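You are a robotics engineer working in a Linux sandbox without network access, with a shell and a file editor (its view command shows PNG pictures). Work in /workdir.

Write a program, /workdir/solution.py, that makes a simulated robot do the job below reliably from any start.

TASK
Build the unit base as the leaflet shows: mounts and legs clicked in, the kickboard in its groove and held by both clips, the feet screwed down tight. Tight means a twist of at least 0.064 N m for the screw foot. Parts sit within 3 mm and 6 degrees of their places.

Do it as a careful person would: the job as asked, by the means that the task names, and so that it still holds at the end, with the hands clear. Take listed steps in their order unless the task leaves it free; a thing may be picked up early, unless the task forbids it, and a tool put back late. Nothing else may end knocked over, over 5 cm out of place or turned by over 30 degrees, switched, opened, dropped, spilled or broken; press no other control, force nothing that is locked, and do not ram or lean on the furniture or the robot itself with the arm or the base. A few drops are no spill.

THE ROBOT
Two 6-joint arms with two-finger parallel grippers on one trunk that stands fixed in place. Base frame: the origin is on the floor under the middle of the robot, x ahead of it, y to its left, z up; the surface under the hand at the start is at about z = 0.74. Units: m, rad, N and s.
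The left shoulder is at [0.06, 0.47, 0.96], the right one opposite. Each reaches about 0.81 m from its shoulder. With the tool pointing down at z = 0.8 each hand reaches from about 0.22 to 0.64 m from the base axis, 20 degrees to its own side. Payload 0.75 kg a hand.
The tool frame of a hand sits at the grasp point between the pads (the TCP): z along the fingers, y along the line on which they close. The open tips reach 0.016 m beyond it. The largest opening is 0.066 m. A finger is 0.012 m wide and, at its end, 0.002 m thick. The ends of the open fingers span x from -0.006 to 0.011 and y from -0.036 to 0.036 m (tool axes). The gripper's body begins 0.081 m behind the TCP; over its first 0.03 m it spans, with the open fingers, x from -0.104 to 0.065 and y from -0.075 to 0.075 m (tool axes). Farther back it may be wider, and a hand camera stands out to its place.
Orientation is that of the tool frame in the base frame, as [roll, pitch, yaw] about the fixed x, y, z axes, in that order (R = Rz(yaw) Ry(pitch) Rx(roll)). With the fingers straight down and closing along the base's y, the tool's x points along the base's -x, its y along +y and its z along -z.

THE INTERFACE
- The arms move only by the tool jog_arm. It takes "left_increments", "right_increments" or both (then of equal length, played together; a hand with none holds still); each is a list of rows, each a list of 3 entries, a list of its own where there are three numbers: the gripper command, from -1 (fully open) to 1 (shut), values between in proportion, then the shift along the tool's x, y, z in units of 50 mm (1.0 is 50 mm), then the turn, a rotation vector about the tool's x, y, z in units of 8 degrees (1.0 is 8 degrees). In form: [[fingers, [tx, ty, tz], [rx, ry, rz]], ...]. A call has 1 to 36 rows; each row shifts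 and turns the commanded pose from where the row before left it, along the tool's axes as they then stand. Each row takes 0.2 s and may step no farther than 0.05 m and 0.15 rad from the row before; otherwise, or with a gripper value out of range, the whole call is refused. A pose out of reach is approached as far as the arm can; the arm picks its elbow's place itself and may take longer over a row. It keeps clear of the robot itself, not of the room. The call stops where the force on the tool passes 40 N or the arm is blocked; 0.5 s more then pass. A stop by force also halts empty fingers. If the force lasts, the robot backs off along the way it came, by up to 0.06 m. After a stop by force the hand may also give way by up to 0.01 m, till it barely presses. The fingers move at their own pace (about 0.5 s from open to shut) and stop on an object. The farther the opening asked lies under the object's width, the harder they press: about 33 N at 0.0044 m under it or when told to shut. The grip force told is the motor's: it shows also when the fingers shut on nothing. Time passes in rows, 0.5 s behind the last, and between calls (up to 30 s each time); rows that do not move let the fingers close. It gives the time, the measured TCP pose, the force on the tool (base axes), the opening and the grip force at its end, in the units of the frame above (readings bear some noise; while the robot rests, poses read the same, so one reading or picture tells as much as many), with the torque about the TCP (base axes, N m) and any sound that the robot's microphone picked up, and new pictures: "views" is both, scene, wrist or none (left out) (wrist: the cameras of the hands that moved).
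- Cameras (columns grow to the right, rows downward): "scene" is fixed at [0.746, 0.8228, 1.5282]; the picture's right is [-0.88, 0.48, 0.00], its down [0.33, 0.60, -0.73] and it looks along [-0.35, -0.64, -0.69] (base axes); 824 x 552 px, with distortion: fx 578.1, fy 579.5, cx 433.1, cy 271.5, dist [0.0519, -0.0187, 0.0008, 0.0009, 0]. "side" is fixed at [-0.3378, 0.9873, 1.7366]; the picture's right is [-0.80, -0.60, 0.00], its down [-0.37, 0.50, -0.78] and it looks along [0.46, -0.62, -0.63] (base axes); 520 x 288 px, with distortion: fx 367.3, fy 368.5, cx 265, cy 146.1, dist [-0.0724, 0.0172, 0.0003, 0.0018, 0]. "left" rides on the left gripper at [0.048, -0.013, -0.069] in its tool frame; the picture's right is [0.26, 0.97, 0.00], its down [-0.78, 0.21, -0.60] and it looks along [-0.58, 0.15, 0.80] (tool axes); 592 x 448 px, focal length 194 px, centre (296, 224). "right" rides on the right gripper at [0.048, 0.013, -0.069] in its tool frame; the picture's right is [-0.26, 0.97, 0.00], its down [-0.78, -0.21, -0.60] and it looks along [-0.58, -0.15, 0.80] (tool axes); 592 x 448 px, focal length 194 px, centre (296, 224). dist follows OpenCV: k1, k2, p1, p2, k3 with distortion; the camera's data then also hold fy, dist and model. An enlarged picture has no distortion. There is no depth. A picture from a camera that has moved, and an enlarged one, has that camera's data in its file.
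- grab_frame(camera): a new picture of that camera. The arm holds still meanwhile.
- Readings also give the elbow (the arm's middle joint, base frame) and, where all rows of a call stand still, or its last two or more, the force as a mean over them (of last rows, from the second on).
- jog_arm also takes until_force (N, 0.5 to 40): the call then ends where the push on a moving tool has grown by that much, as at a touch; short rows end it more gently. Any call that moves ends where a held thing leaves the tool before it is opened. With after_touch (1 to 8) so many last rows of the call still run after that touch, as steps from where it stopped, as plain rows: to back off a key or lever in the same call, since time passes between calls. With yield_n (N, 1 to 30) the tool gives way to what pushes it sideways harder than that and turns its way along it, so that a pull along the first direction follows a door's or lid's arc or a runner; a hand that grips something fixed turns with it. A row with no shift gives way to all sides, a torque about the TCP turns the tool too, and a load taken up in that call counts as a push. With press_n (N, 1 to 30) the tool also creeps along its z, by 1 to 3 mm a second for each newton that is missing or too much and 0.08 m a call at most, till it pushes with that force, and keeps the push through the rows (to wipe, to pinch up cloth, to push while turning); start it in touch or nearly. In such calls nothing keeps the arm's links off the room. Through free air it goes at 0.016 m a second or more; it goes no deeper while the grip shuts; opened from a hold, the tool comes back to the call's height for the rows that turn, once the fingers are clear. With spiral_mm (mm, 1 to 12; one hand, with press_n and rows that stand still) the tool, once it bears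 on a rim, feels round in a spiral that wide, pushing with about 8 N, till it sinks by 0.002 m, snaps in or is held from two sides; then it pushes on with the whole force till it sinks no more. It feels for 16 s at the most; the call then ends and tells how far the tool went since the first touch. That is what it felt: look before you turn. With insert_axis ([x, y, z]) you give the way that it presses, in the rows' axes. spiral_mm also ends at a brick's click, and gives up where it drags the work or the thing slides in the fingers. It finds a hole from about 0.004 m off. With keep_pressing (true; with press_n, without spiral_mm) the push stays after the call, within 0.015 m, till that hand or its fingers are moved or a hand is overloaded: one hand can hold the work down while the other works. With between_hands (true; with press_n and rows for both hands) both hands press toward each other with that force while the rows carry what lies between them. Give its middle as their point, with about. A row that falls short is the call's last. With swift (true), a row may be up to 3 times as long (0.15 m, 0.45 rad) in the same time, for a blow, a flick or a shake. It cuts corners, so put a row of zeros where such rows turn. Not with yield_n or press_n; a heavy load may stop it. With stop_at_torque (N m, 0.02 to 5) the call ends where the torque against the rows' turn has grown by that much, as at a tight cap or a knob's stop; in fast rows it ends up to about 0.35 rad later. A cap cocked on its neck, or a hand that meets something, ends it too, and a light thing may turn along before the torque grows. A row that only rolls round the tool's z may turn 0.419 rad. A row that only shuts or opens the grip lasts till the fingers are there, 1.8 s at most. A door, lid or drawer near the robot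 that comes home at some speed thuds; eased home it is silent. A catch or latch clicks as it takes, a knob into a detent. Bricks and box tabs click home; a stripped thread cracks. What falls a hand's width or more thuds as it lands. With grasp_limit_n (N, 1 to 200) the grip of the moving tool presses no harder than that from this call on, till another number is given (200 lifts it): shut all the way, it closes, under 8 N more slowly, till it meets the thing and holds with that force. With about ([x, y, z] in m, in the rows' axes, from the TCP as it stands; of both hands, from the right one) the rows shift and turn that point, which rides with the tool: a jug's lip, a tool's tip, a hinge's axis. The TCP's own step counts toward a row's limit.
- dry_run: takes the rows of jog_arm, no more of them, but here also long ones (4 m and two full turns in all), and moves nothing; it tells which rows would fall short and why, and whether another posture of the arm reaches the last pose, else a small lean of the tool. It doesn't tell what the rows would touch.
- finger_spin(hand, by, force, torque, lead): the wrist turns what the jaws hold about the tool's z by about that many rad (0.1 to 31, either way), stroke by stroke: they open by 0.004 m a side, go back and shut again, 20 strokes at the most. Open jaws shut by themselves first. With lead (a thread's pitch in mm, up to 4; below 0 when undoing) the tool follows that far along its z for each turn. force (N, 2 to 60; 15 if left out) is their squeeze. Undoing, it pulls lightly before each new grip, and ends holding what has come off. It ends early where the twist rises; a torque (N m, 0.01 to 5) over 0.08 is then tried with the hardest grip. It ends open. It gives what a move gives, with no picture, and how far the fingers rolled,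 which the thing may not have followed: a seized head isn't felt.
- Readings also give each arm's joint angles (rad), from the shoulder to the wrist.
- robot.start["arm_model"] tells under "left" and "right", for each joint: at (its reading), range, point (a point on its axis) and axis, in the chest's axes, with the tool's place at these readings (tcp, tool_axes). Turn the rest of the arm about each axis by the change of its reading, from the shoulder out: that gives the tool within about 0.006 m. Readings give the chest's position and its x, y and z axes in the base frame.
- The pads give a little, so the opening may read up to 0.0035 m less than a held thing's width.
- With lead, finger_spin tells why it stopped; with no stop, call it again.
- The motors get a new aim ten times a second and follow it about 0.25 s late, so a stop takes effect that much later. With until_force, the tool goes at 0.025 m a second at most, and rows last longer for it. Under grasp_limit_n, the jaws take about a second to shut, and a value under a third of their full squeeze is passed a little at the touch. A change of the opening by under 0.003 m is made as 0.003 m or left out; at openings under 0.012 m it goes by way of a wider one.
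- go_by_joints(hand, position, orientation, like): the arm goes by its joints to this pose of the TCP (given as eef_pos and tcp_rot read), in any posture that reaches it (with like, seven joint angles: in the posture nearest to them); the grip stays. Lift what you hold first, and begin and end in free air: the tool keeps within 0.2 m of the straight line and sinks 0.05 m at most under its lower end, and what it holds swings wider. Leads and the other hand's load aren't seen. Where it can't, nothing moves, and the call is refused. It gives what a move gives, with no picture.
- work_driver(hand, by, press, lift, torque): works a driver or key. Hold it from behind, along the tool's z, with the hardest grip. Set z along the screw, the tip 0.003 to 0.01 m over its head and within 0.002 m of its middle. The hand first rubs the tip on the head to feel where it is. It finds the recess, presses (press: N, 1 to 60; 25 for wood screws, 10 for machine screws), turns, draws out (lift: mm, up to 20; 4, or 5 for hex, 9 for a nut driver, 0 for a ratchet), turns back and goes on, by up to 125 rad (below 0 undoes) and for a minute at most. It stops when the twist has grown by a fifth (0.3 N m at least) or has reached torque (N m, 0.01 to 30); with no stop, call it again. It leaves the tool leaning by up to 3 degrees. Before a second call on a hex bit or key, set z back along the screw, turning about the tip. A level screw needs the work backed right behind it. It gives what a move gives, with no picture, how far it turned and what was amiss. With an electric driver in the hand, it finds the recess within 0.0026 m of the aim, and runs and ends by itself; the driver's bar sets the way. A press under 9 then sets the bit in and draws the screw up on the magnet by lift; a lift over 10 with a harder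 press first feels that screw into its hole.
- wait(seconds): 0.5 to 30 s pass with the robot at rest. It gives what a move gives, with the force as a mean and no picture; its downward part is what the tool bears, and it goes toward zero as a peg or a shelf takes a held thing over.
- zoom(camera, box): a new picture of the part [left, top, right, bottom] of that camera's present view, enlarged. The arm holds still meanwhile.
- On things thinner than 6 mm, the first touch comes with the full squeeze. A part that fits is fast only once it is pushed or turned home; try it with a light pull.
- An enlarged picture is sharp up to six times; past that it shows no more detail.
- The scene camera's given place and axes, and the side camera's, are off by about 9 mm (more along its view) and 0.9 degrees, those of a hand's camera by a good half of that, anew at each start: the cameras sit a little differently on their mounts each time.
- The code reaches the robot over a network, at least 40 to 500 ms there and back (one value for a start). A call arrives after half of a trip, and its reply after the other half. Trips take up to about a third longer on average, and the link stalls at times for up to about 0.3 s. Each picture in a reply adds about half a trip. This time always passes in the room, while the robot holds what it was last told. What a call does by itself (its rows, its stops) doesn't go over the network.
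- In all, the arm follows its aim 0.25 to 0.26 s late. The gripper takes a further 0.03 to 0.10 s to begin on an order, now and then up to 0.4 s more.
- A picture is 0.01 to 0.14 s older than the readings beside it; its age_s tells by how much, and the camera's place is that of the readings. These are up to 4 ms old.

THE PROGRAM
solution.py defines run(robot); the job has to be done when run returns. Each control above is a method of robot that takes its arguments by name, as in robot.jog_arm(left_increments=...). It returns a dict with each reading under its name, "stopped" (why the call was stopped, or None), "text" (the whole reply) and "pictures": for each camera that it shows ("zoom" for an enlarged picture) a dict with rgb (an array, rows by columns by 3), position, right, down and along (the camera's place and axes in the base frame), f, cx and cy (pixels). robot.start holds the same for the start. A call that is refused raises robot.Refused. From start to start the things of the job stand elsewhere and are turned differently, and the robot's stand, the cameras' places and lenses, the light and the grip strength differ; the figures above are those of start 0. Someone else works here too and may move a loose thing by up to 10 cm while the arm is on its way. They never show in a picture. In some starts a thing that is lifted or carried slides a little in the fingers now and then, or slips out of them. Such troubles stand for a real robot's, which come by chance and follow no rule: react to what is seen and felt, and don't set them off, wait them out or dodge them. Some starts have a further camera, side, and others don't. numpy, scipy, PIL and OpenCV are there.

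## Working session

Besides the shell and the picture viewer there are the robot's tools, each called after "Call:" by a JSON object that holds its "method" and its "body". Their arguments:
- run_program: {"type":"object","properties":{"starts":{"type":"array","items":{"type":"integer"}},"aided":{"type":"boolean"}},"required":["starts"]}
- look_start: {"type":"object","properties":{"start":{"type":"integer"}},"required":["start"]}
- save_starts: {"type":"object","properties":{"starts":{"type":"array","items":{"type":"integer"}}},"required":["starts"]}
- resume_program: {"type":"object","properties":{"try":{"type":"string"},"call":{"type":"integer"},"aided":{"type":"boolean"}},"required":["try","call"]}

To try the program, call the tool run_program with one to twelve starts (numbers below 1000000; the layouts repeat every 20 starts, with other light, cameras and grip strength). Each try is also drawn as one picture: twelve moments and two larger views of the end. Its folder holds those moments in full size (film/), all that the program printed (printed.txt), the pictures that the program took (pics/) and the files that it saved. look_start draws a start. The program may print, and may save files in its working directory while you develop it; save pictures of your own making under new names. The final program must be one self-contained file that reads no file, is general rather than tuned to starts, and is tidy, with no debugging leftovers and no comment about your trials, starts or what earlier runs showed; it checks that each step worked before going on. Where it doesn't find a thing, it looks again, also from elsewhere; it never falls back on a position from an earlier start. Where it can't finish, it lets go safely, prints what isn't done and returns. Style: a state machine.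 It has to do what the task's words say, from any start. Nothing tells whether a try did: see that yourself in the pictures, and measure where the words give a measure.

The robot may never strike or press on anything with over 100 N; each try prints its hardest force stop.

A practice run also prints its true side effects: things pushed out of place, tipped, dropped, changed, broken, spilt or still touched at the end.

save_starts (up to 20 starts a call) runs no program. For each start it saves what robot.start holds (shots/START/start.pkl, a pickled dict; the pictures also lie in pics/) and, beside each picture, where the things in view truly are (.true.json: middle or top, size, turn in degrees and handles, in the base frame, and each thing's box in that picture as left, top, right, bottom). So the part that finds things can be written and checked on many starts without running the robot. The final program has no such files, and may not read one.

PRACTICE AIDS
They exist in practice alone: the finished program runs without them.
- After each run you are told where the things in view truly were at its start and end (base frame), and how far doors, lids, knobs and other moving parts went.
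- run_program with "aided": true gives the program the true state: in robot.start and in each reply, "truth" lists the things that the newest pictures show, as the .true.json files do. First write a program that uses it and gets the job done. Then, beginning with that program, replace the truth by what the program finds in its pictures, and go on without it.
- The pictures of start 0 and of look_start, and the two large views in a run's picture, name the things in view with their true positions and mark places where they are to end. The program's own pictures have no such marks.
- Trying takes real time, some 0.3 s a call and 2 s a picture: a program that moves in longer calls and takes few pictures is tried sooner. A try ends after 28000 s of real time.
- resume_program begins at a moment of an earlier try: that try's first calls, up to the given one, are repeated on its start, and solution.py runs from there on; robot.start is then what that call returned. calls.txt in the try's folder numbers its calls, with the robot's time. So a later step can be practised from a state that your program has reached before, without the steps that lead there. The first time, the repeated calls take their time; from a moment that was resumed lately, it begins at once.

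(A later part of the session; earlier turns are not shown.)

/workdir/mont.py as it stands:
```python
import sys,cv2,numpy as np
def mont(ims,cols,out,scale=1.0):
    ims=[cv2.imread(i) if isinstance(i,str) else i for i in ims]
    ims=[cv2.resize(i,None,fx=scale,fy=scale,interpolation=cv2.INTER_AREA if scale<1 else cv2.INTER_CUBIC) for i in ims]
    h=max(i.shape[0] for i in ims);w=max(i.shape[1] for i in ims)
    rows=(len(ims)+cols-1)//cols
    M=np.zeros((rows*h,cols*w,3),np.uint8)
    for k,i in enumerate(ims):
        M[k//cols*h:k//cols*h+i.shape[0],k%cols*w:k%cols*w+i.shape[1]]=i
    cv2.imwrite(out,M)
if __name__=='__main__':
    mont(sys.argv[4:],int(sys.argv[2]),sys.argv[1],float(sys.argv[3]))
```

View /workdir/v/a.jpg

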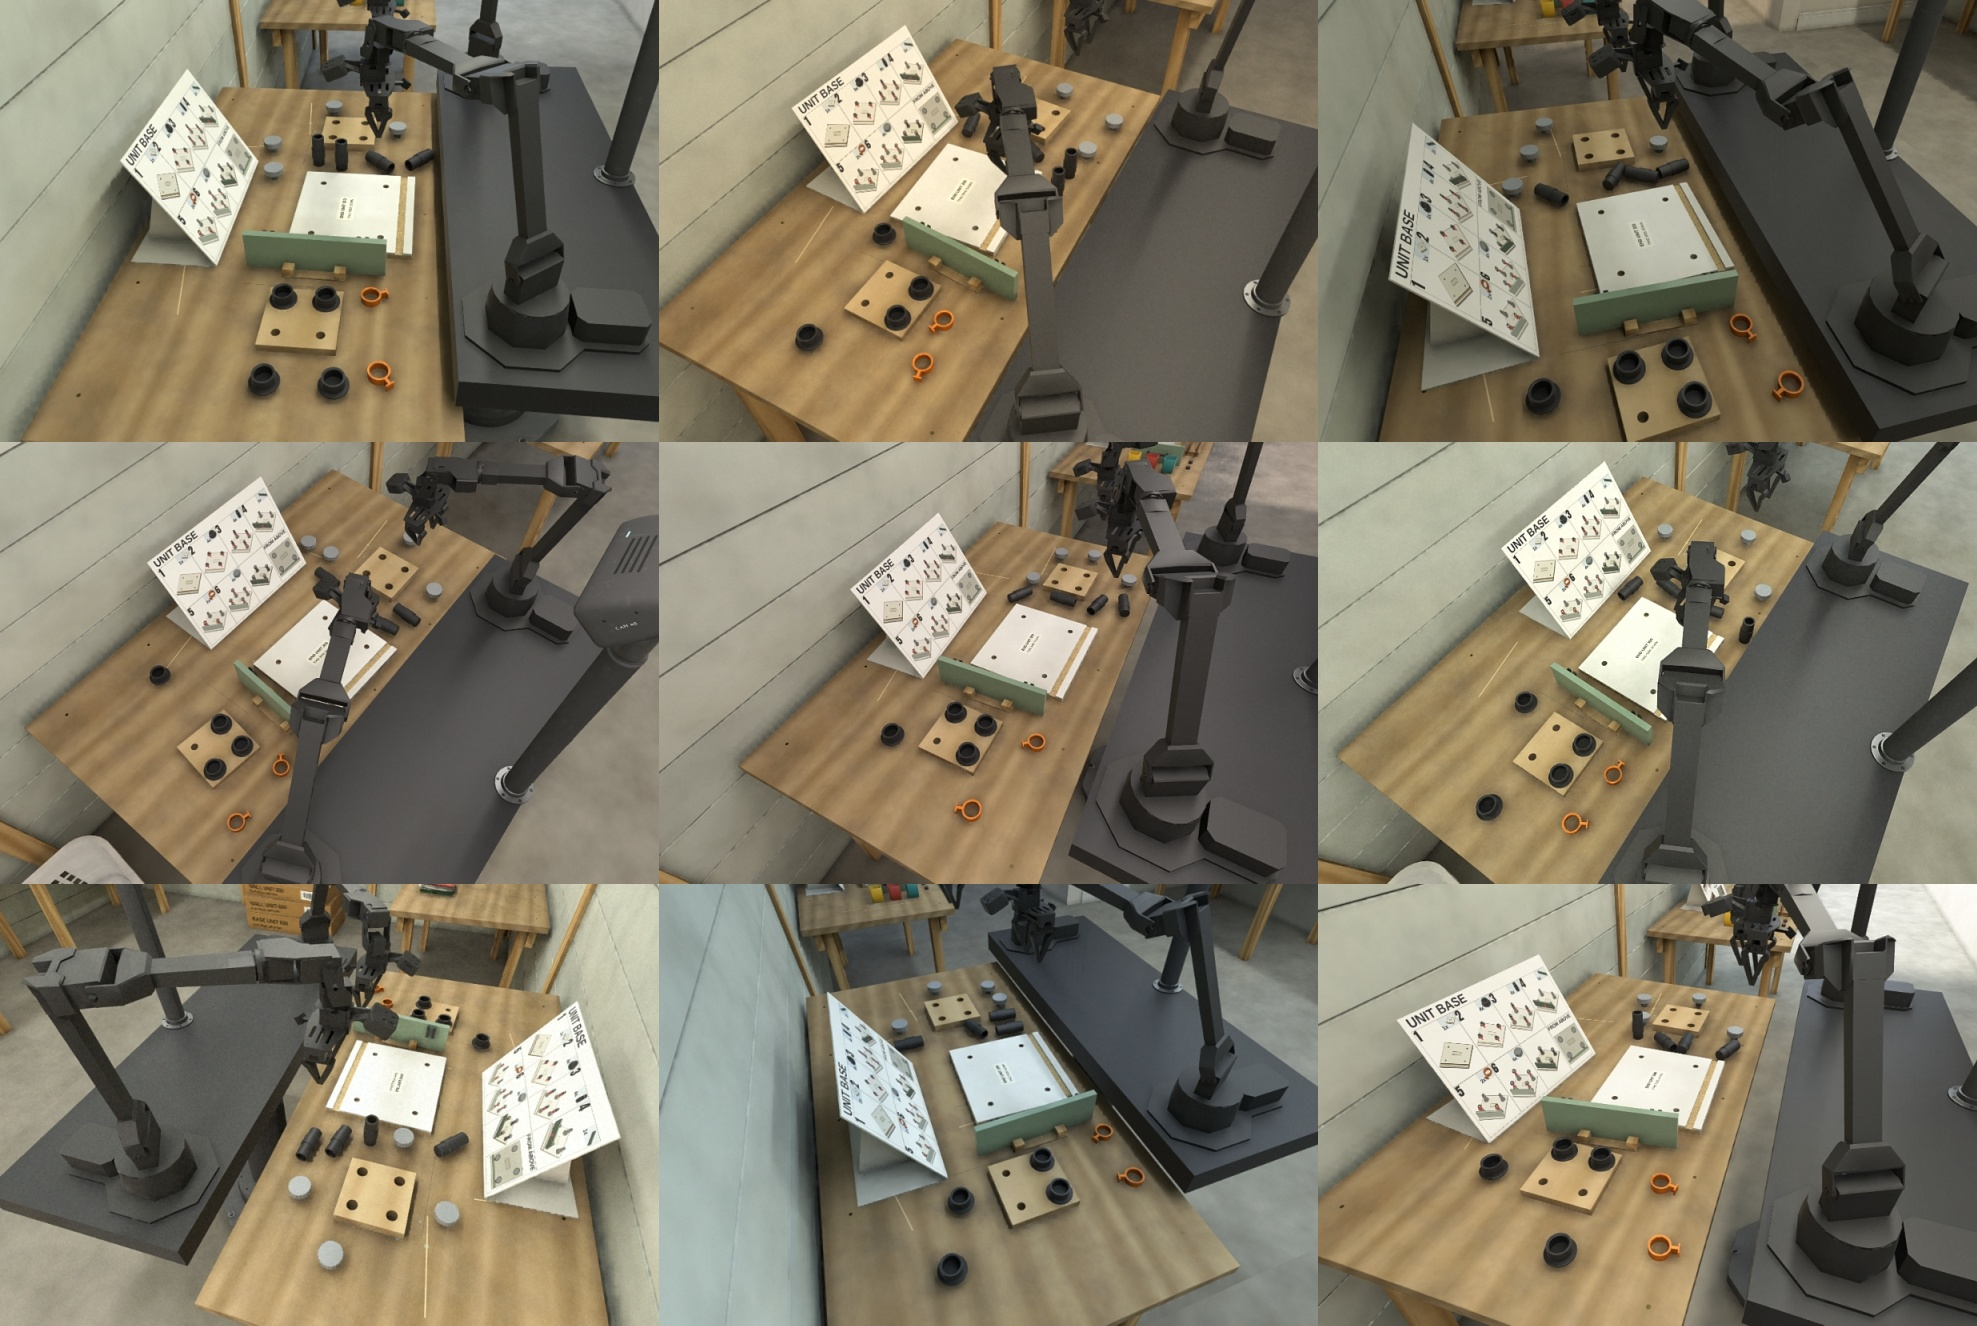

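```bash
cd /workdir; python3 mont.py v/a.jpg 3 0.7 shots/{10,12,13,14,16,19}/pics/000_scene.png
cat > solution.py <<'E'
import numpy as np, cv2, json
def run(robot):
    def save(n,r):
        for c,p in r['pictures'].items():
            cv2.imwrite(f'{n}_{c}.png',p['rgb'][:,:,::-1])
            print(n,c,{k:v for k,v in p.items() if k!='rgb'},p['rgb'].shape)
    r=robot.zoom(camera='left',box=[100,230,340,410]); save('l1',r); print(r['text']); print(r.keys())
    r=robot.zoom(camera='scene',box=[90,70,330,340]); save('s1',r)
E
```

```text
(no output)
```

View /workdir/v/a.jpg

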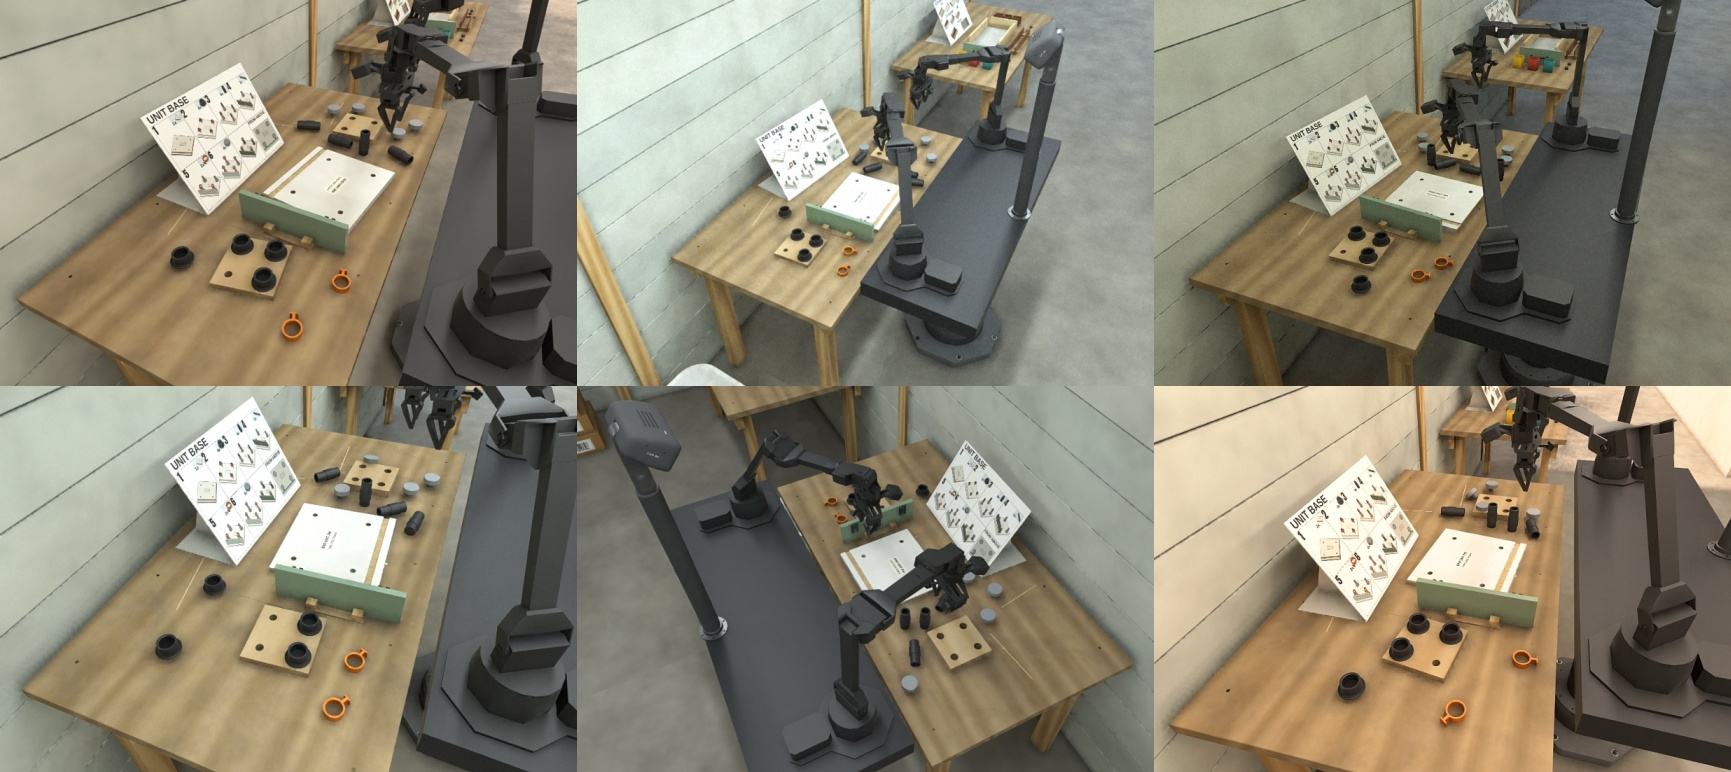

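Call:
{"method": "run_program", "body": {"starts": [0], "aided": true}}

```text
start 0: the program ran to its end; ended at 0 s after 2 calls; force stops 0; side effects: none; picture: runs/002_start0/film.png
truly, at the start (base frame, m): unit floor middle [0.391, 0.105, 0.749], turned -90.0 degrees; kickboard middle [0.398, 0.316, 0.789], turned 178.0 degrees; kickboard clip middle [0.386, 0.453, 0.748], turned -15.0 degrees; kickboard clip middle [0.259, 0.396, 0.748], turned 172.0 degrees; leg mount middle [0.365, 0.593, 0.757], turned 29.0 degrees; unit leg middle [0.261, -0.11, 0.758], turned -125.0 degrees; screw foot middle [0.609, -0.205, 0.758], turned 141.0 degrees; leg mount middle [0.478, 0.414, 0.764], turned -92.0 degrees; unit leg middle [0.366, -0.128, 0.782], turned -105.0 degrees; screw foot middle [0.519, -0.376, 0.758], turned 63.0 degrees; leg mount middle [0.567, 0.496, 0.764], turned -92.0 degrees; unit leg middle [0.467, -0.109, 0.758], turned -126.0 degrees; screw foot middle [0.301, -0.334, 0.758], turned -62.0 degrees; leg mount middle [0.564, 0.41, 0.764], turned -92.0 degrees; unit leg middle [0.586, -0.113, 0.758], turned 15.0 degrees; screw foot middle [0.294, -0.255, 0.758], turned -175.0 degrees
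truly, at the end (base frame, m): unit floor middle [0.391, 0.105, 0.749], turned -90.0 degrees; kickboard middle [0.398, 0.316, 0.789], turned 178.0 degrees; kickboard clip middle [0.386, 0.453, 0.748], turned -15.0 degrees; kickboard clip middle [0.259, 0.396, 0.748], turned 172.0 degrees; leg mount middle [0.365, 0.593, 0.757], turned 29.0 degrees; unit leg middle [0.261, -0.11, 0.758], turned -125.0 degrees; screw foot middle [0.609, -0.205, 0.758], turned 141.0 degrees; leg mount middle [0.478, 0.414, 0.764], turned -92.0 degrees; unit leg middle [0.366, -0.128, 0.782], turned -105.0 degrees; screw foot middle [0.519, -0.376, 0.758], turned 63.0 degrees; leg mount middle [0.567, 0.496, 0.764], turned -92.0 degrees; unit leg middle [0.467, -0.109, 0.758], turned -126.0 degrees; screw foot middle [0.301, -0.334, 0.758], turned -62.0 degrees; leg mount middle [0.564, 0.41, 0.764], turned -92.0 degrees; unit leg middle [0.586, -0.113, 0.758], turned 15.0 degrees; screw foot middle [0.294, -0.255, 0.758], turned -175.0 degrees
l1 zoom {'position': array([0.2909, 0.0907, 1.0943]), 'right': array([-0.2513,  0.9677,  0.0207]), 'down': array([0.7844, 0.1911, 0.5901]), 'along': array([ 0.5671,  0.1646, -0.8071]), 'f': 479.8, 'cx': 483.5, 'cy': -12.8, 'age_s': 0.082} (448, 592, 3)
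2.47 times; it has an f, cx and cy of its own
dict_keys(['stopped', 'text', '2.47 times; it has an f, cx and cy of its own', 'truth', 'pictures'])
s1 zoom {'position': array([0.746 , 0.8228, 1.5282]), 'right': array([-0.8767,  0.481 ,  0.    ]), 'down': array([ 0.3295,  0.6006, -0.7284]), 'along': array([-0.3504, -0.6386, -0.6851]), 'f': 1185.2, 'cx': 863.7, 'cy': 409.5, 'age_s': 0.092} (549, 824, 3)
```

```bash
cd /workdir; ls -R runs/002_start0; cat runs/002_start0/calls.txt; python3 -c "
import cv2
a=cv2.imread('runs/002_start0/l1_zoom.png');cv2.imwrite('v/a.png',cv2.resize(a[::-1,::-1],None,fx=2,fy=2,interpolation=cv2.INTER_CUBIC))"
```

```text
runs/002_start0:
calls.txt
film
film.png
l1_zoom.png
pics
printed.txt
s1_zoom.png
solution.py

runs/002_start0/film:
00_0s.png
01_0s.png
02_0s.png
03_0s.png
04_0s.png
05_0s.png
06_0s.png
07_0s.png
08_0s.png
09_0s.png
10_0s.png
11_0s.png

runs/002_start0/pics:
000_left.json
000_left.png
000_right.json
000_right.png
000_scene.json
000_scene.png
000_side.json
000_side.png
001_zoom.json
001_zoom.png
002_zoom.json
002_zoom.png
1 0.1 s zoom
2 0.2 s zoom
```

View /workdir/v/a.png

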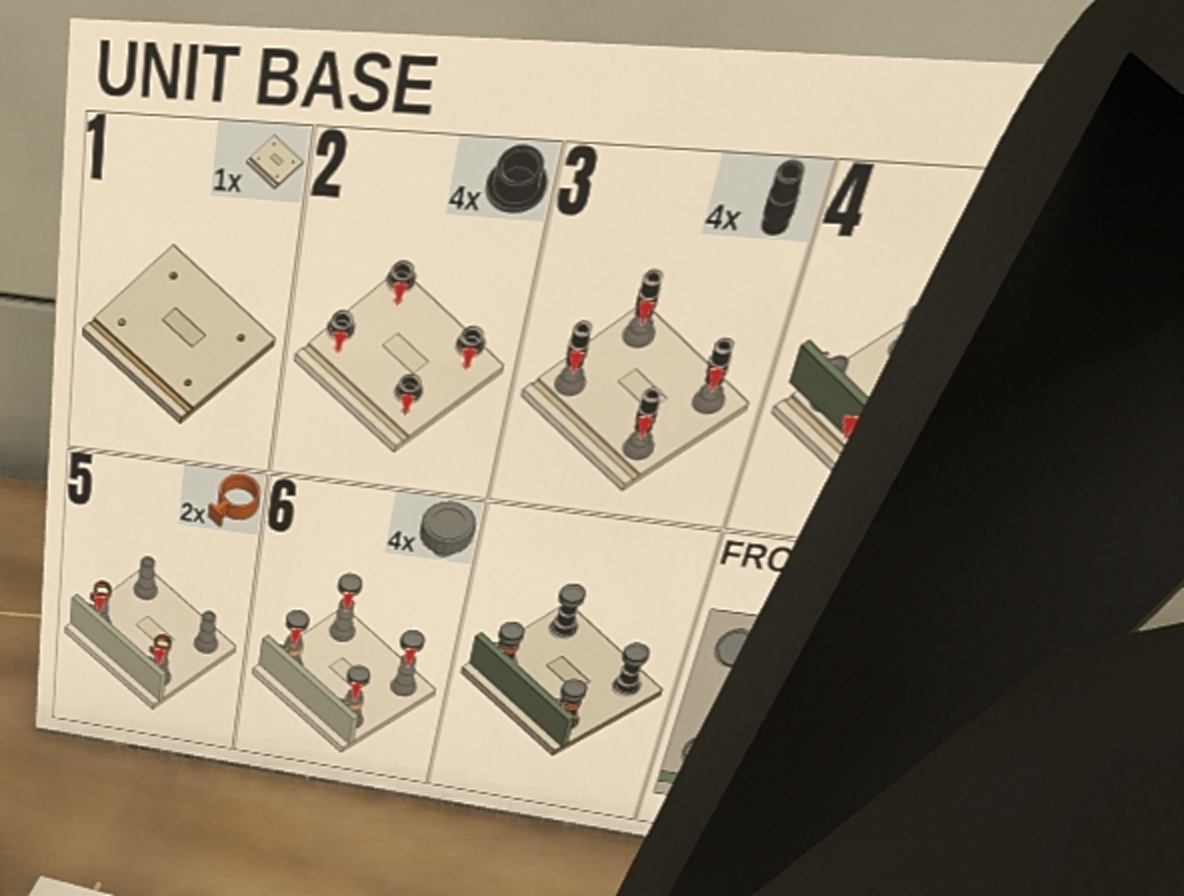

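```bash
cd /workdir; cat > lib0.py <<'E'
import numpy as np, cv2, json, pickle
from scipy.spatial.transform import Rotation as Rot
np.set_printoptions(precision=4,suppress=True,linewidth=160)
def down(yaw=0.0,pitch=0.0):
    return Rot.from_euler('z',yaw).as_matrix()@Rot.from_euler('y',pitch).as_matrix()@np.diag([-1.,1,-1])
class Arm:
    def __init__(s,robot,side):
        s.robot=robot;s.side=side;s.r=robot.start;s.grip=-1
        s.cp,s.cR=s.pose()
    def pose(s):
        return np.array(s.r[s.side+'_eef_pos']),Rot.from_euler('xyz',s.r[s.side+'_tcp_rot']).as_matrix()
    def rows(s,p0,R0,p,R,step=0.03,turn=0.14):
        rv=Rot.from_matrix(R0.T@R).as_rotvec()
        n=int(max(1,np.ceil(np.linalg.norm(p-p0)/step),np.ceil(np.linalg.norm(rv)/turn)))
        out=[];Rk=R0
        for k in range(n):
            out.append([s.grip,list(Rk.T@(p-p0)/n/0.05),list(rv/n/np.radians(8))])
            Rk=Rk@Rot.from_rotvec(rv/n).as_matrix()
        return out
    def jog(s,rows,**k):
        s.r=s.robot.jog_arm(**{s.side+'_increments':rows},**k);return s.r
    def go(s,p,R,step=0.03,**k):
        p=np.array(p,float)
        rows=s.rows(s.cp,s.cR,p,R,step)
        for i in range(0,len(rows),36): s.jog(rows[i:i+36],**k)
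        s.cp,s.cR=p,R
        s.show('go')
    def show(s,t):
        a,A=s.pose()
        print(t,s.side,'cmd',s.cp,'err',(a-s.cp)*1000,np.degrees(Rot.from_matrix(A@s.cR.T).as_rotvec()),'F',s.r[s.side+'_ft_force'],s.r[s.side+'_wrist_torque'],s.r[s.side+'_width'],s.r['stopped'],s.r['time_s'])
E
cat > solution.py <<'E'
import sys; sys.path.insert(0,'/workdir')
from lib0 import *
def run(robot):
    import os; print(os.getcwd())
    L=Arm(robot,'left');R=Arm(robot,'right')
    def shot(a,n,P=None,w=100):
        r=robot.grab_frame(camera=a.side);p=r['pictures'][a.side]
        cv2.imwrite(f'{n}.png',p['rgb'][:,:,::-1])
        if P is not None:
            d=np.array(P)-p['position'];u=p['cx']+p['f']*d@p['right']/(d@p['along']);v=p['cy']+p['f']*d@p['down']/(d@p['along'])
            r=robot.zoom(camera=a.side,box=[u-w,v-w*.757,u+w,v+w*.757]);p=r['pictures']['zoom']
            cv2.imwrite(f'{n}z.png',p['rgb'][:,:,::-1])
        return r
    L.go([0.36,0.105,0.93],down()); print(L.r['text'])
    for i in range(3):
        L.jog([[-1,[0,0,0],[0,0,0]]]);L.show('still')
    r=shot(L,'floor'); print(r['text'],r['truth'][:1] if isinstance(r['truth'],list) else r['truth'])
    L.go([0.398,0.25,0.88],down(np.pi/2)); shot(L,'kick',[0.398,0.316,0.79],150)
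    L.go([0.398,0.25,0.93],down(0))
    L.go([0.365,0.593,0.88],down(0))
    L.go([0.365,0.593,0.81],down(0)); shot(L,'mount',[0.365,0.593,0.757],80)
    L.go([0.386,0.453,0.85],down(0));
    L.go([0.386,0.453,0.79],down(0)); shot(L,'clip',[0.386,0.453,0.748],80)
    R.go([0.467,-0.109,0.90],down(0))
    R.go([0.467,-0.109,0.82],down(0)); shot(R,'leg',[0.467,-0.109,0.758],100)
    R.go([0.467,-0.109,0.88],down(0))
    R.go([0.366,-0.128,0.87],down(0)); shot(R,'legup',[0.366,-0.128,0.79],100)
    R.go([0.519,-0.376,0.87],down(0))
    R.go([0.539,-0.376,0.81],down(0,-0.6)); shot(R,'foot',[0.519,-0.376,0.758],100)
E
```

```text
(no output)
```

Call:
{"method": "run_program", "body": {"starts": [0], "aided": true}}

```text
start 0: the program ran to its end; ended at 28 s after 29 calls; force stops 0; side effects: none; picture: runs/003_start0/film.png
truly, at the start (base frame, m): unit floor middle [0.391, 0.105, 0.749], turned -90.0 degrees; kickboard middle [0.398, 0.316, 0.789], turned 178.0 degrees; kickboard clip middle [0.386, 0.453, 0.748], turned -15.0 degrees; kickboard clip middle [0.259, 0.396, 0.748], turned 172.0 degrees; leg mount middle [0.365, 0.593, 0.757], turned 29.0 degrees; unit leg middle [0.261, -0.11, 0.758], turned -125.0 degrees; screw foot middle [0.609, -0.205, 0.758], turned 141.0 degrees; leg mount middle [0.478, 0.414, 0.764], turned -92.0 degrees; unit leg middle [0.366, -0.128, 0.782], turned -105.0 degrees; screw foot middle [0.519, -0.376, 0.758], turned 63.0 degrees; leg mount middle [0.567, 0.496, 0.764], turned -92.0 degrees; unit leg middle [0.467, -0.109, 0.758], turned -126.0 degrees; screw foot middle [0.301, -0.334, 0.758], turned -62.0 degrees; leg mount middle [0.564, 0.41, 0.764], turned -92.0 degrees; unit leg middle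 [0.586, -0.113, 0.758], turned 15.0 degrees; screw foot middle [0.294, -0.255, 0.758], turned -175.0 degrees
truly, at the end (base frame, m): unit floor middle [0.391, 0.105, 0.749], turned -90.0 degrees; kickboard middle [0.398, 0.316, 0.789], turned 178.0 degrees; kickboard clip middle [0.386, 0.453, 0.748], turned -15.0 degrees; kickboard clip middle [0.259, 0.396, 0.748], turned 172.0 degrees; leg mount middle [0.365, 0.593, 0.757], turned 29.0 degrees; unit leg middle [0.261, -0.11, 0.758], turned -125.0 degrees; screw foot middle [0.609, -0.205, 0.758], turned 141.0 degrees; leg mount middle [0.478, 0.414, 0.764], turned -92.0 degrees; unit leg middle [0.366, -0.128, 0.782], turned -105.0 degrees; screw foot middle [0.519, -0.376, 0.758], turned 63.0 degrees; leg mount middle [0.567, 0.496, 0.764], turned -92.0 degrees; unit leg middle [0.467, -0.109, 0.758], turned -126.0 degrees; screw foot middle [0.301, -0.334, 0.758], turned -62.0 degrees; leg mount middle [0.564, 0.41, 0.764], turned -92.0 degrees; unit leg middle [0.586, -0.113, 0.758], turned 15.0 degrees; screw foot middle [0.294, -0.255, 0.758], turned -175.0 degrees
right_width: 0.066
right_finger_force: 0.0
right_joint angles: [0.668, -0.038, 0.0, 1.637, 0.0, 1.564, 0.672]
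right_elbow: [0.0981, -0.44, 1.262]
left joints allow a turn about the tool's z of: [3.84, -2.094]
chest position: [0.0, -0.0001, 0.9601]
chest axes: [[1.0, 0.0, 0.0], [0.0, 1.0, 0.0], [0.0, 0.0, 1.0]]
still left cmd [0.36  0.105 0.93 ] err [-0.6 -1.8  6.5] [-0.4926 -0.4007 -0.093 ] F [1.4, -0.6, 2.6] [0.12, 0.01, 0.06] 0.066 None 2.1
still left cmd [0.36  0.105 0.93 ] err [-0.6 -1.7  6.3] [-0.4926 -0.4007 -0.093 ] F [0.2, -1.0, 2.4] [0.08, 0.02, 0.02] 0.066 None 2.9
still left cmd [0.36  0.105 0.93 ] err [-0.5 -1.7  6.1] [-0.4926 -0.4007 -0.093 ] F [-0.3, -0.7, 2.1] [0.09, 0.0, 0.03] 0.066 None 3.7
taken [{'name': 'unit floor', 'centre': [0.391, 0.105, 0.749], 'size': [0.3, 0.28, 0.018], 'yaw': -90.0, 'tilt': 0, 'foot_top_z': [0.74, 0.758]}]
go left cmd [0.398 0.25  0.88 ] err [-0.3 -2.8 -3. ] [-0.1102  0.7222 -0.6999] F [5.4, -4.4, -2.0] [0.02, 0.08, -0.05] 0.066 None 6.7
go left cmd [0.398 0.25  0.93 ] err [-3.3 -0.4 -7.7] [0.3185 1.0892 0.2028] F [0.7, -1.4, -3.8] [-0.05, -0.05, 0.12] 0.066 None 9.9
go left cmd [0.365 0.593 0.88 ] err [-4.4 -5.8 -4.6] [-1.409   0.2296 -0.0311] F [-4.0, -2.3, 0.4] [-0.01, 0.08, 0.01] 0.066 None 12.8
go left cmd [0.365 0.593 0.81 ] err [ 1.3 -3.9  0.2] [-1.0637 -0.5759  0.3151] F [1.4, 1.1, 1.1] [0.03, 0.06, 0.02] 0.066 None 14.0
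go left cmd [0.386 0.453 0.85 ] err [-5.6 -1.6 -6.4] [-1.0071  1.0321 -0.0822] F [-0.2, 0.1, -3.3] [-0.04, -0.08, -0.04] 0.066 None 15.8
go left cmd [0.386 0.453 0.79 ] err [ 2.7 -3.2  4.1] [-0.8929 -0.5737  0.0868] F [1.4, 0.3, 2.1] [0.04, 0.05, -0.03] 0.066 None 16.7
go right cmd [ 0.467 -0.109  0.9  ] err [ 1.9 -4.5  0.1] [-0.3776  0.5158 -0.0323] F [-7.9, -8.1, -0.3] [0.04, -0.02, 0.06] 0.066 None 19.3
go right cmd [ 0.467 -0.109  0.82 ] err [ 4.6 -2.   2.9] [ 0.0912 -0.1147 -0.0912] F [1.6, 0.7, 1.7] [-0.04, 0.06, 0.07] 0.066 None 20.6
go right cmd [ 0.467 -0.109  0.88 ] err [  0.1  -4.7 -15.8] [-1.2919  1.3774 -0.1903] F [0.4, -1.0, -4.1] [0.1, 0.0, 0.05] 0.066 None 21.9
go right cmd [ 0.366 -0.128  0.87 ] err [ 2.8 -0.1 -6.6] [-0.7792  0.515   0.0948] F [5.4, 5.8, -2.0] [-0.04, 0.07, 0.03] 0.066 None 23.3
go right cmd [ 0.519 -0.376  0.87 ] err [-2.5  1.7 -0.6] [ 0.2066  0.4007 -0.2066] F [-6.8, -0.7, -0.3] [0.01, -0.11, -0.06] 0.066 None 26.0
go right cmd [ 0.539 -0.376  0.81 ] err [ 3.8 -1.2  4.4] [ 0.7322 -0.2962 -1.0173] F [0.8, -0.2, 2.2] [-0.07, 0.04, -0.01] 0.066 None 27.7
```

```bash
cd /workdir; head -22 runs/003_start0/printed.txt; cd runs/003_start0; python3 ../../mont.py ../../v/a.jpg 3 1.0 floor.png kick.png kickz.png mount.png mountz.png clipz.png legz.png legupz.png footz.png
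```

```text
/workdir/runs/003_start0
go left cmd [0.36  0.105 0.93 ] err [-0.3 -1.8  7.1] [-0.4926 -0.4007 -0.093 ] F [0.3, -1.8, 2.6] [0.03, 0.01, 0.04] 0.066 None 1.4
time_s: 1.4
left_eef_pos: [0.3597, 0.1032, 0.9371]
left_tcp_rot: [-3.133, 0.007, 3.14]
left_ft_force: [0.3, -1.8, 2.6]
left_wrist_torque: [0.03, 0.01, 0.04]
left_width: 0.066
left_finger_force: 0.0
left_joint angles: [0.885, 0.433, 0.0, 1.375, 0.0, 1.323, 0.883]
left_elbow: [0.174, 0.331, 1.2071]
right_eef_pos: [0.3298, -0.2573, 1.0541]
right_tcp_rot: [-3.128, -0.014, 3.136]
right_ft_force: [0.3, 0.3, 0.6]
right_wrist_torque: [0.01, 0.06, 0.04]
right_width: 0.066
right_finger_force: 0.0
right_joint angles: [0.668, -0.038, 0.0, 1.637, 0.0, 1.564, 0.672]
right_elbow: [0.0981, -0.44, 1.262]
left joints allow a turn about the tool's z of: [3.84, -2.094]
chest position: [0.0, -0.0001, 0.9601]
chest axes: [[1.0, 0.0, 0.0], [0.0, 1.0, 0.0], [0.0, 0.0, 1.0]]
```

View /workdir/v/a.jpg

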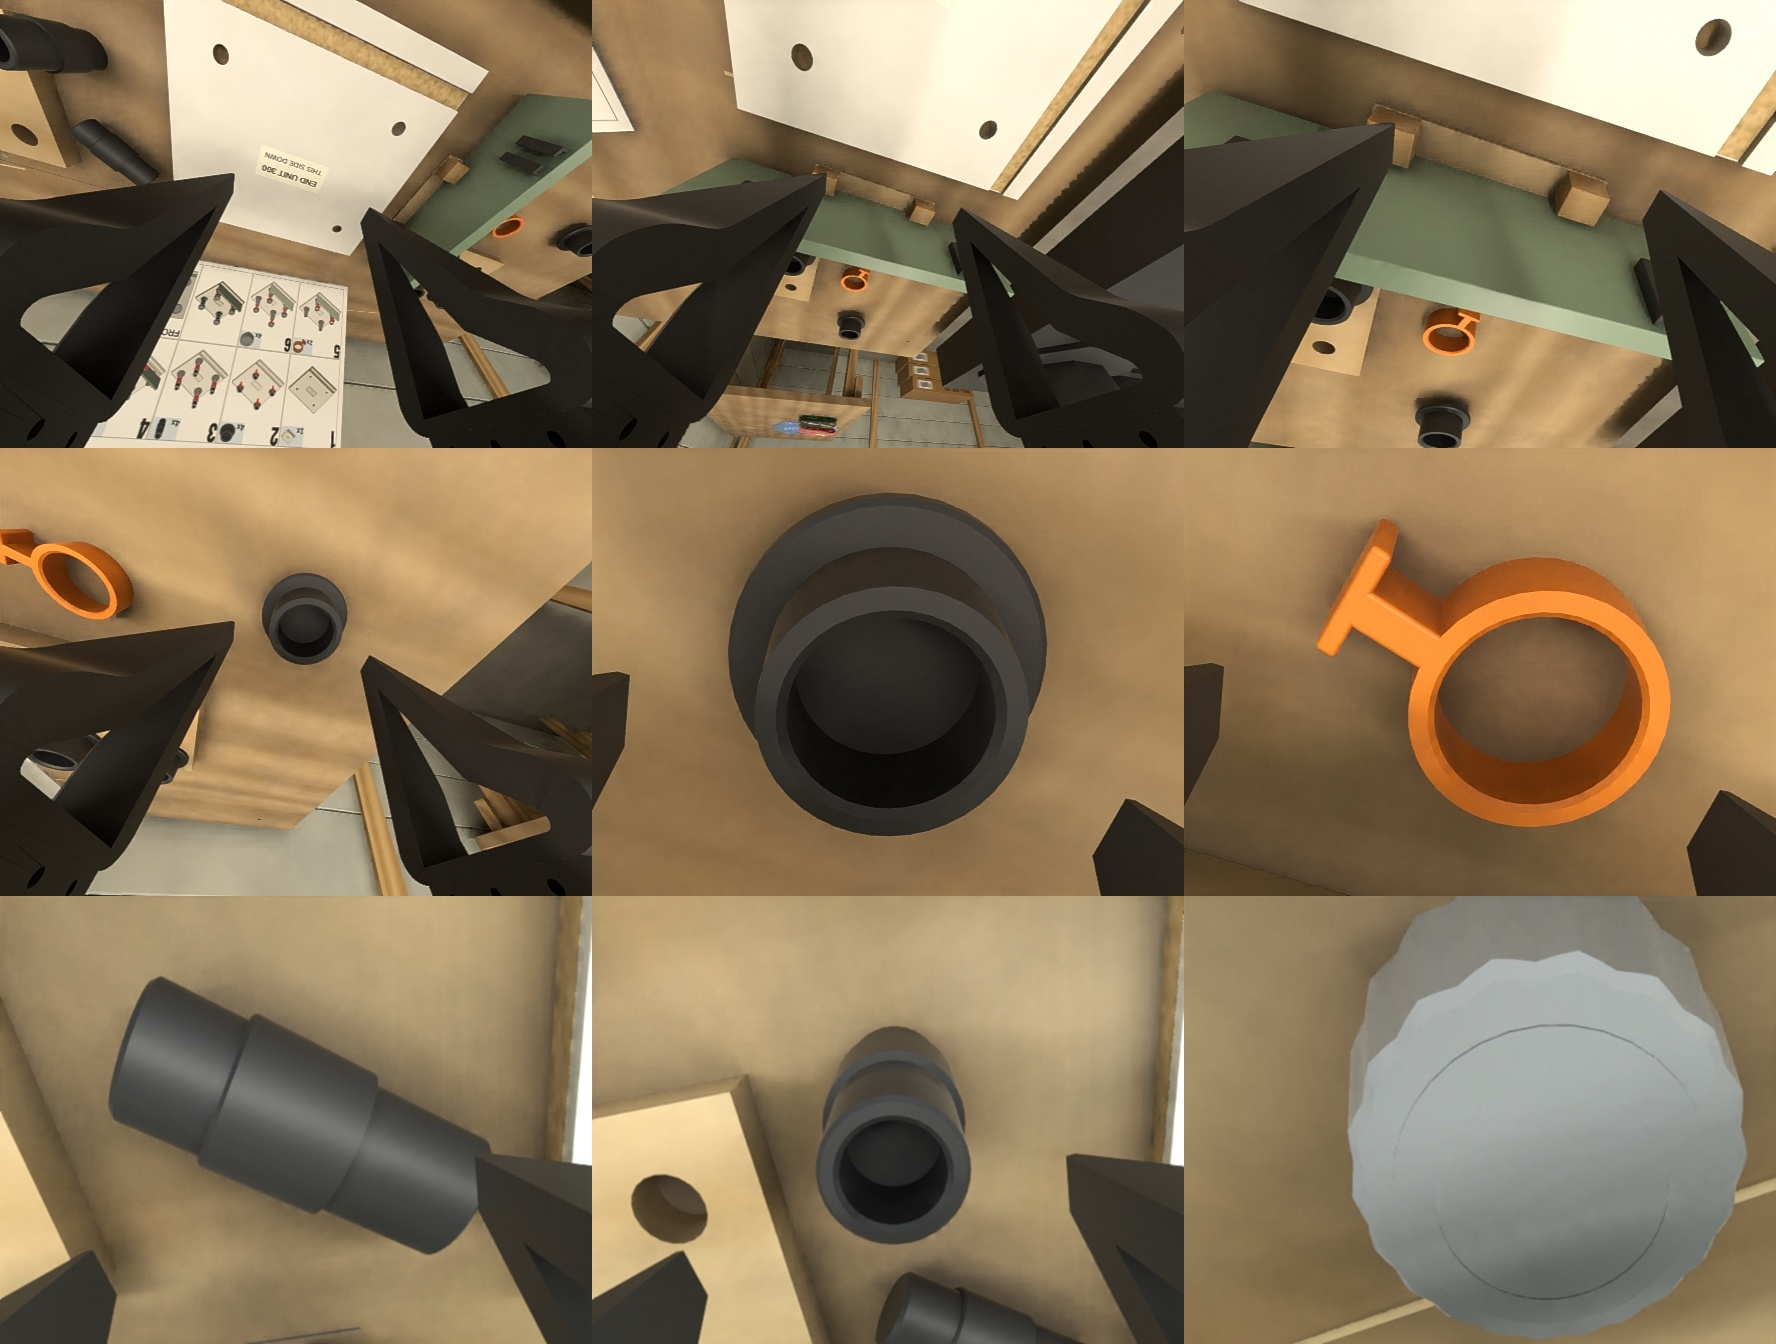

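```bash
cd /workdir
cat > t1.py <<'E'
import cv2,numpy as np,json
np.set_printoptions(precision=4,suppress=True)
im=cv2.imread('runs/003_start0/pics/000_left.png')
import glob
print(sorted(glob.glob('runs/003_start0/pics/*.png')))
E
python3 t1.py; python3 -c "
import cv2
a=cv2.imread('/workdir/shots/3/pics/000_left.png');b=cv2.imread('/workdir/shots/8/pics/000_left.png');c=cv2.imread('/workdir/shots/8/pics/000_right.png');d=cv2.imread('/workdir/shots/13/pics/000_left.png')
import mont;mont.mont([a,b,c,d],2,'v/a.jpg',1)"
```

```text
['runs/003_start0/pics/000_left.png', 'runs/003_start0/pics/000_right.png', 'runs/003_start0/pics/000_scene.png', 'runs/003_start0/pics/000_side.png', 'runs/003_start0/pics/005_left.png', 'runs/003_start0/pics/008_left.png', 'runs/003_start0/pics/009_zoom.png', 'runs/003_start0/pics/014_left.png', 'runs/003_start0/pics/015_zoom.png', 'runs/003_start0/pics/018_left.png', 'runs/003_start0/pics/019_zoom.png', 'runs/003_start0/pics/023_right.png', 'runs/003_start0/pics/024_zoom.png', 'runs/003_start0/pics/027_right.png', 'runs/003_start0/pics/028_zoom.png', 'runs/003_start0/pics/032_right.png', 'runs/003_start0/pics/033_zoom.png']
```

View /workdir/v/a.jpg

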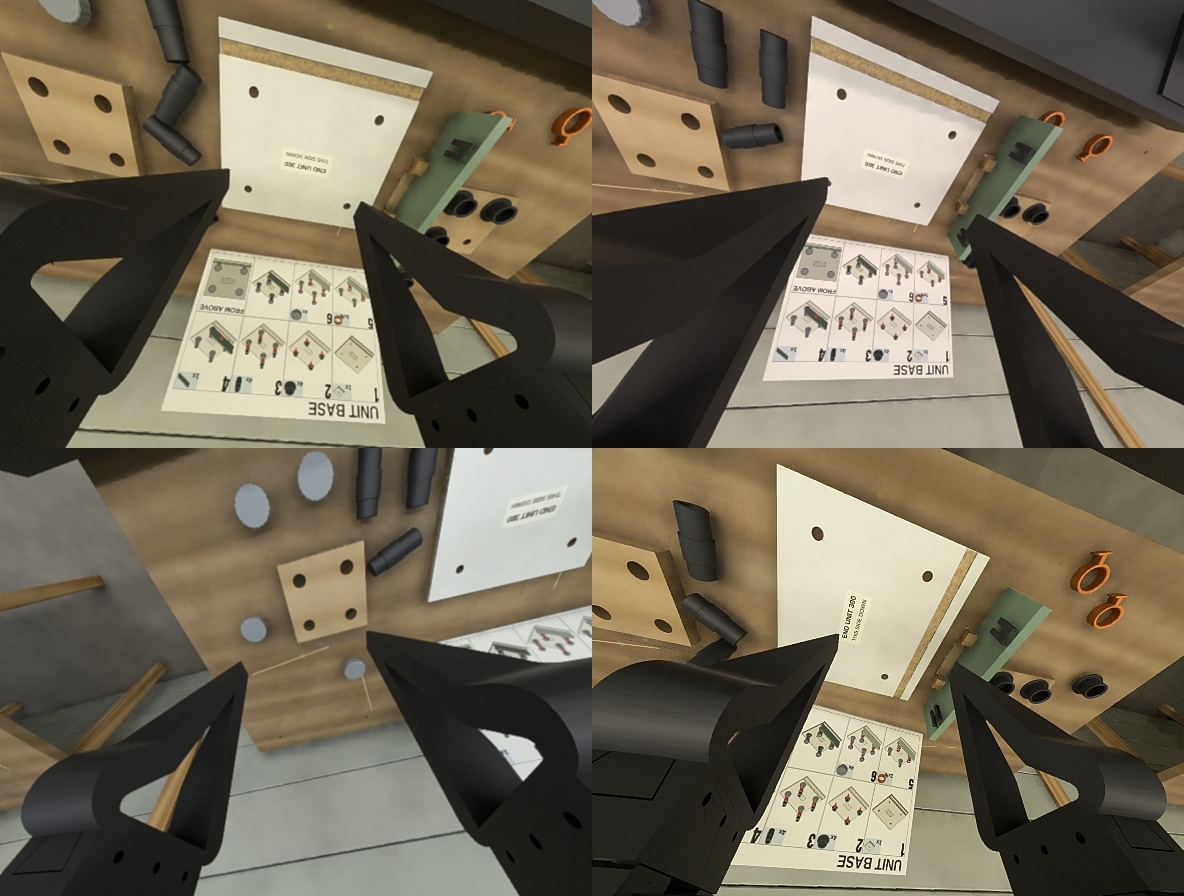

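```bash
cd /workdir; python3 - <<'E'
import pickle,numpy as np,cv2,mont
from scipy.spatial.transform import Rotation as Rot
np.set_printoptions(precision=3,suppress=True)
ims=[]
for s in range(20):
    st=pickle.load(open(f'shots/{s}/start.pkl','rb'))
    o=[]
    for h in('left','right'):
        p=st['pictures'][h];R=Rot.from_euler('xyz',st[h+'_tcp_rot']).as_matrix();t=np.array(st[h+'_eef_pos'])
        o+=[R.T@(p['position']-t),R.T@p['along'],R.T@p['right'] if h=='left' else '',p['f']]
    print(s,*o,st['left_eef_pos'],st['right_eef_pos'])
    ims.append(st['pictures']['left']['rgb'][:,:,::-1])
mont.mont(ims,5,'v/a.jpg',0.6)
E
```

```text
0 [ 0.048 -0.013 -0.069] [-0.578  0.153  0.802] [ 0.255  0.967 -0.   ] 194.5 [ 0.047  0.013 -0.069] [-0.577 -0.154  0.802]  194.5 [0.3375, 0.1047, 1.0249] [0.3298, -0.2573, 1.0542]
1 [ 0.047 -0.013 -0.068] [-0.578  0.154  0.802] [0.257 0.966 0.   ] 194.5 [ 0.047  0.013 -0.069] [-0.579 -0.152  0.801]  194.5 [0.3345, 0.1126, 1.0148] [0.3412, -0.2411, 1.0448]
2 [ 0.048 -0.012 -0.069] [-0.576  0.152  0.803] [0.257 0.966 0.001] 194.5 [ 0.049  0.012 -0.069] [-0.577 -0.152  0.803]  194.5 [0.3518, 0.0129, 0.9888] [0.3718, -0.4016, 1.033]
3 [ 0.048 -0.012 -0.069] [-0.577  0.153  0.802] [ 0.254  0.967 -0.002] 194.5 [ 0.049  0.013 -0.069] [-0.577 -0.153  0.802]  194.5 [0.3511, 0.0344, 1.0316] [0.374, -0.2607, 1.0167]
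4 [ 0.048 -0.013 -0.069] [-0.577  0.153  0.802] [0.257 0.966 0.   ] 194.5 [ 0.048  0.012 -0.069] [-0.577 -0.153  0.802]  194.5 [0.2853, -0.037, 0.9481] [0.2993, -0.3578, 1.0386]
5 [ 0.048 -0.013 -0.069] [-0.577  0.153  0.802] [0.257 0.966 0.001] 194.5 [ 0.048  0.012 -0.069] [-0.576 -0.153  0.803]  194.5 [0.2852, 0.0496, 1.0534] [0.4191, -0.3262, 0.9891]
6 [ 0.047 -0.013 -0.069] [-0.578  0.153  0.802] [0.257 0.966 0.002] 194.5 [ 0.047  0.014 -0.07 ] [-0.578 -0.153  0.801]  194.5 [0.288, -0.0125, 0.9485] [0.3233, -0.3946, 1.0186]
7 [ 0.048 -0.013 -0.069] [-0.577  0.152  0.802] [0.256 0.967 0.001] 194.5 [ 0.048  0.012 -0.069] [-0.577 -0.154  0.802]  194.5 [0.3491, 0.049, 0.9741] [0.3546, -0.2876, 1.0466]
8 [ 0.047 -0.013 -0.069] [-0.576  0.154  0.803] [ 0.255  0.967 -0.003] 194.5 [ 0.048  0.013 -0.069] [-0.576 -0.152  0.803]  194.5 [0.2828, 0.0603, 1.0714] [0.3781, -0.3209, 1.0684]
9 [ 0.047 -0.013 -0.069] [-0.575  0.154  0.803] [ 0.257  0.966 -0.001] 194.5 [ 0.047  0.013 -0.07 ] [-0.576 -0.152  0.803]  194.5 [0.2862, 0.0427, 1.0705] [0.3523, -0.2238, 1.0084]
10 [ 0.048 -0.012 -0.068] [-0.578  0.153  0.802] [0.257 0.966 0.001] 194.5 [ 0.048  0.012 -0.069] [-0.578 -0.152  0.802]  194.5 [0.344, 0.0782, 0.9866] [0.3817, -0.2352, 0.9778]
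11 [ 0.048 -0.012 -0.068] [-0.577  0.153  0.802] [0.256 0.967 0.   ] 194.5 [ 0.048  0.014 -0.069] [-0.577 -0.155  0.802]  194.5 [0.273, 0.099, 1.0697] [0.3414, -0.2406, 1.0296]
12 [ 0.048 -0.013 -0.069] [-0.577  0.152  0.802] [0.255 0.967 0.   ] 194.5 [ 0.049  0.013 -0.068] [-0.577 -0.153  0.802]  194.5 [0.3456, 0.0731, 1.0367] [0.3482, -0.2797, 1.0464]
13 [ 0.045 -0.013 -0.066] [-0.577  0.152  0.803] [0.256 0.967 0.   ] 194.5 [ 0.047  0.013 -0.069] [-0.577 -0.152  0.802]  194.5 [0.3498, 0.0414, 0.9941] [0.3995, -0.3746, 1.059]
14 [ 0.047 -0.012 -0.068] [-0.577  0.152  0.803] [0.256 0.967 0.001] 194.5 [ 0.048  0.013 -0.069] [-0.577 -0.152  0.802]  194.5 [0.2816, 0.0669, 1.0774] [0.376, -0.181, 0.9969]
15 [ 0.048 -0.013 -0.069] [-0.577  0.153  0.802] [ 0.256  0.967 -0.001] 194.5 [ 0.048  0.012 -0.069] [-0.577 -0.152  0.802]  194.5 [0.2864, 0.0408, 1.077] [0.3725, -0.276, 0.9812]
16 [ 0.047 -0.013 -0.069] [-0.575  0.154  0.803] [0.259 0.966 0.   ] 194.5 [ 0.048  0.013 -0.069] [-0.576 -0.152  0.804]  194.5 [0.3495, 0.0459, 0.9849] [0.4076, -0.3435, 1.0129]
17 [ 0.048 -0.013 -0.069] [-0.576  0.153  0.803] [ 0.257  0.966 -0.   ] 194.5 [ 0.047  0.012 -0.069] [-0.578 -0.153  0.802]  194.5 [0.3807, 0.6367, 0.9807] [0.3677, -0.2842, 0.9759]
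18 [ 0.047 -0.013 -0.069] [-0.577  0.154  0.802] [ 0.258  0.966 -0.   ] 194.5 [ 0.048  0.014 -0.07 ] [-0.578 -0.152  0.802]  194.5 [0.4031, 0.5802, 0.9371] [0.3108, -0.3255, 0.988]
19 [ 0.047 -0.012 -0.069] [-0.577  0.153  0.802] [ 0.257  0.966 -0.   ] 194.5 [ 0.048  0.014 -0.069] [-0.577 -0.154  0.802]  194.5 [0.3446, 0.0768, 1.0147] [0.3438, -0.2383, 1.0386]
```

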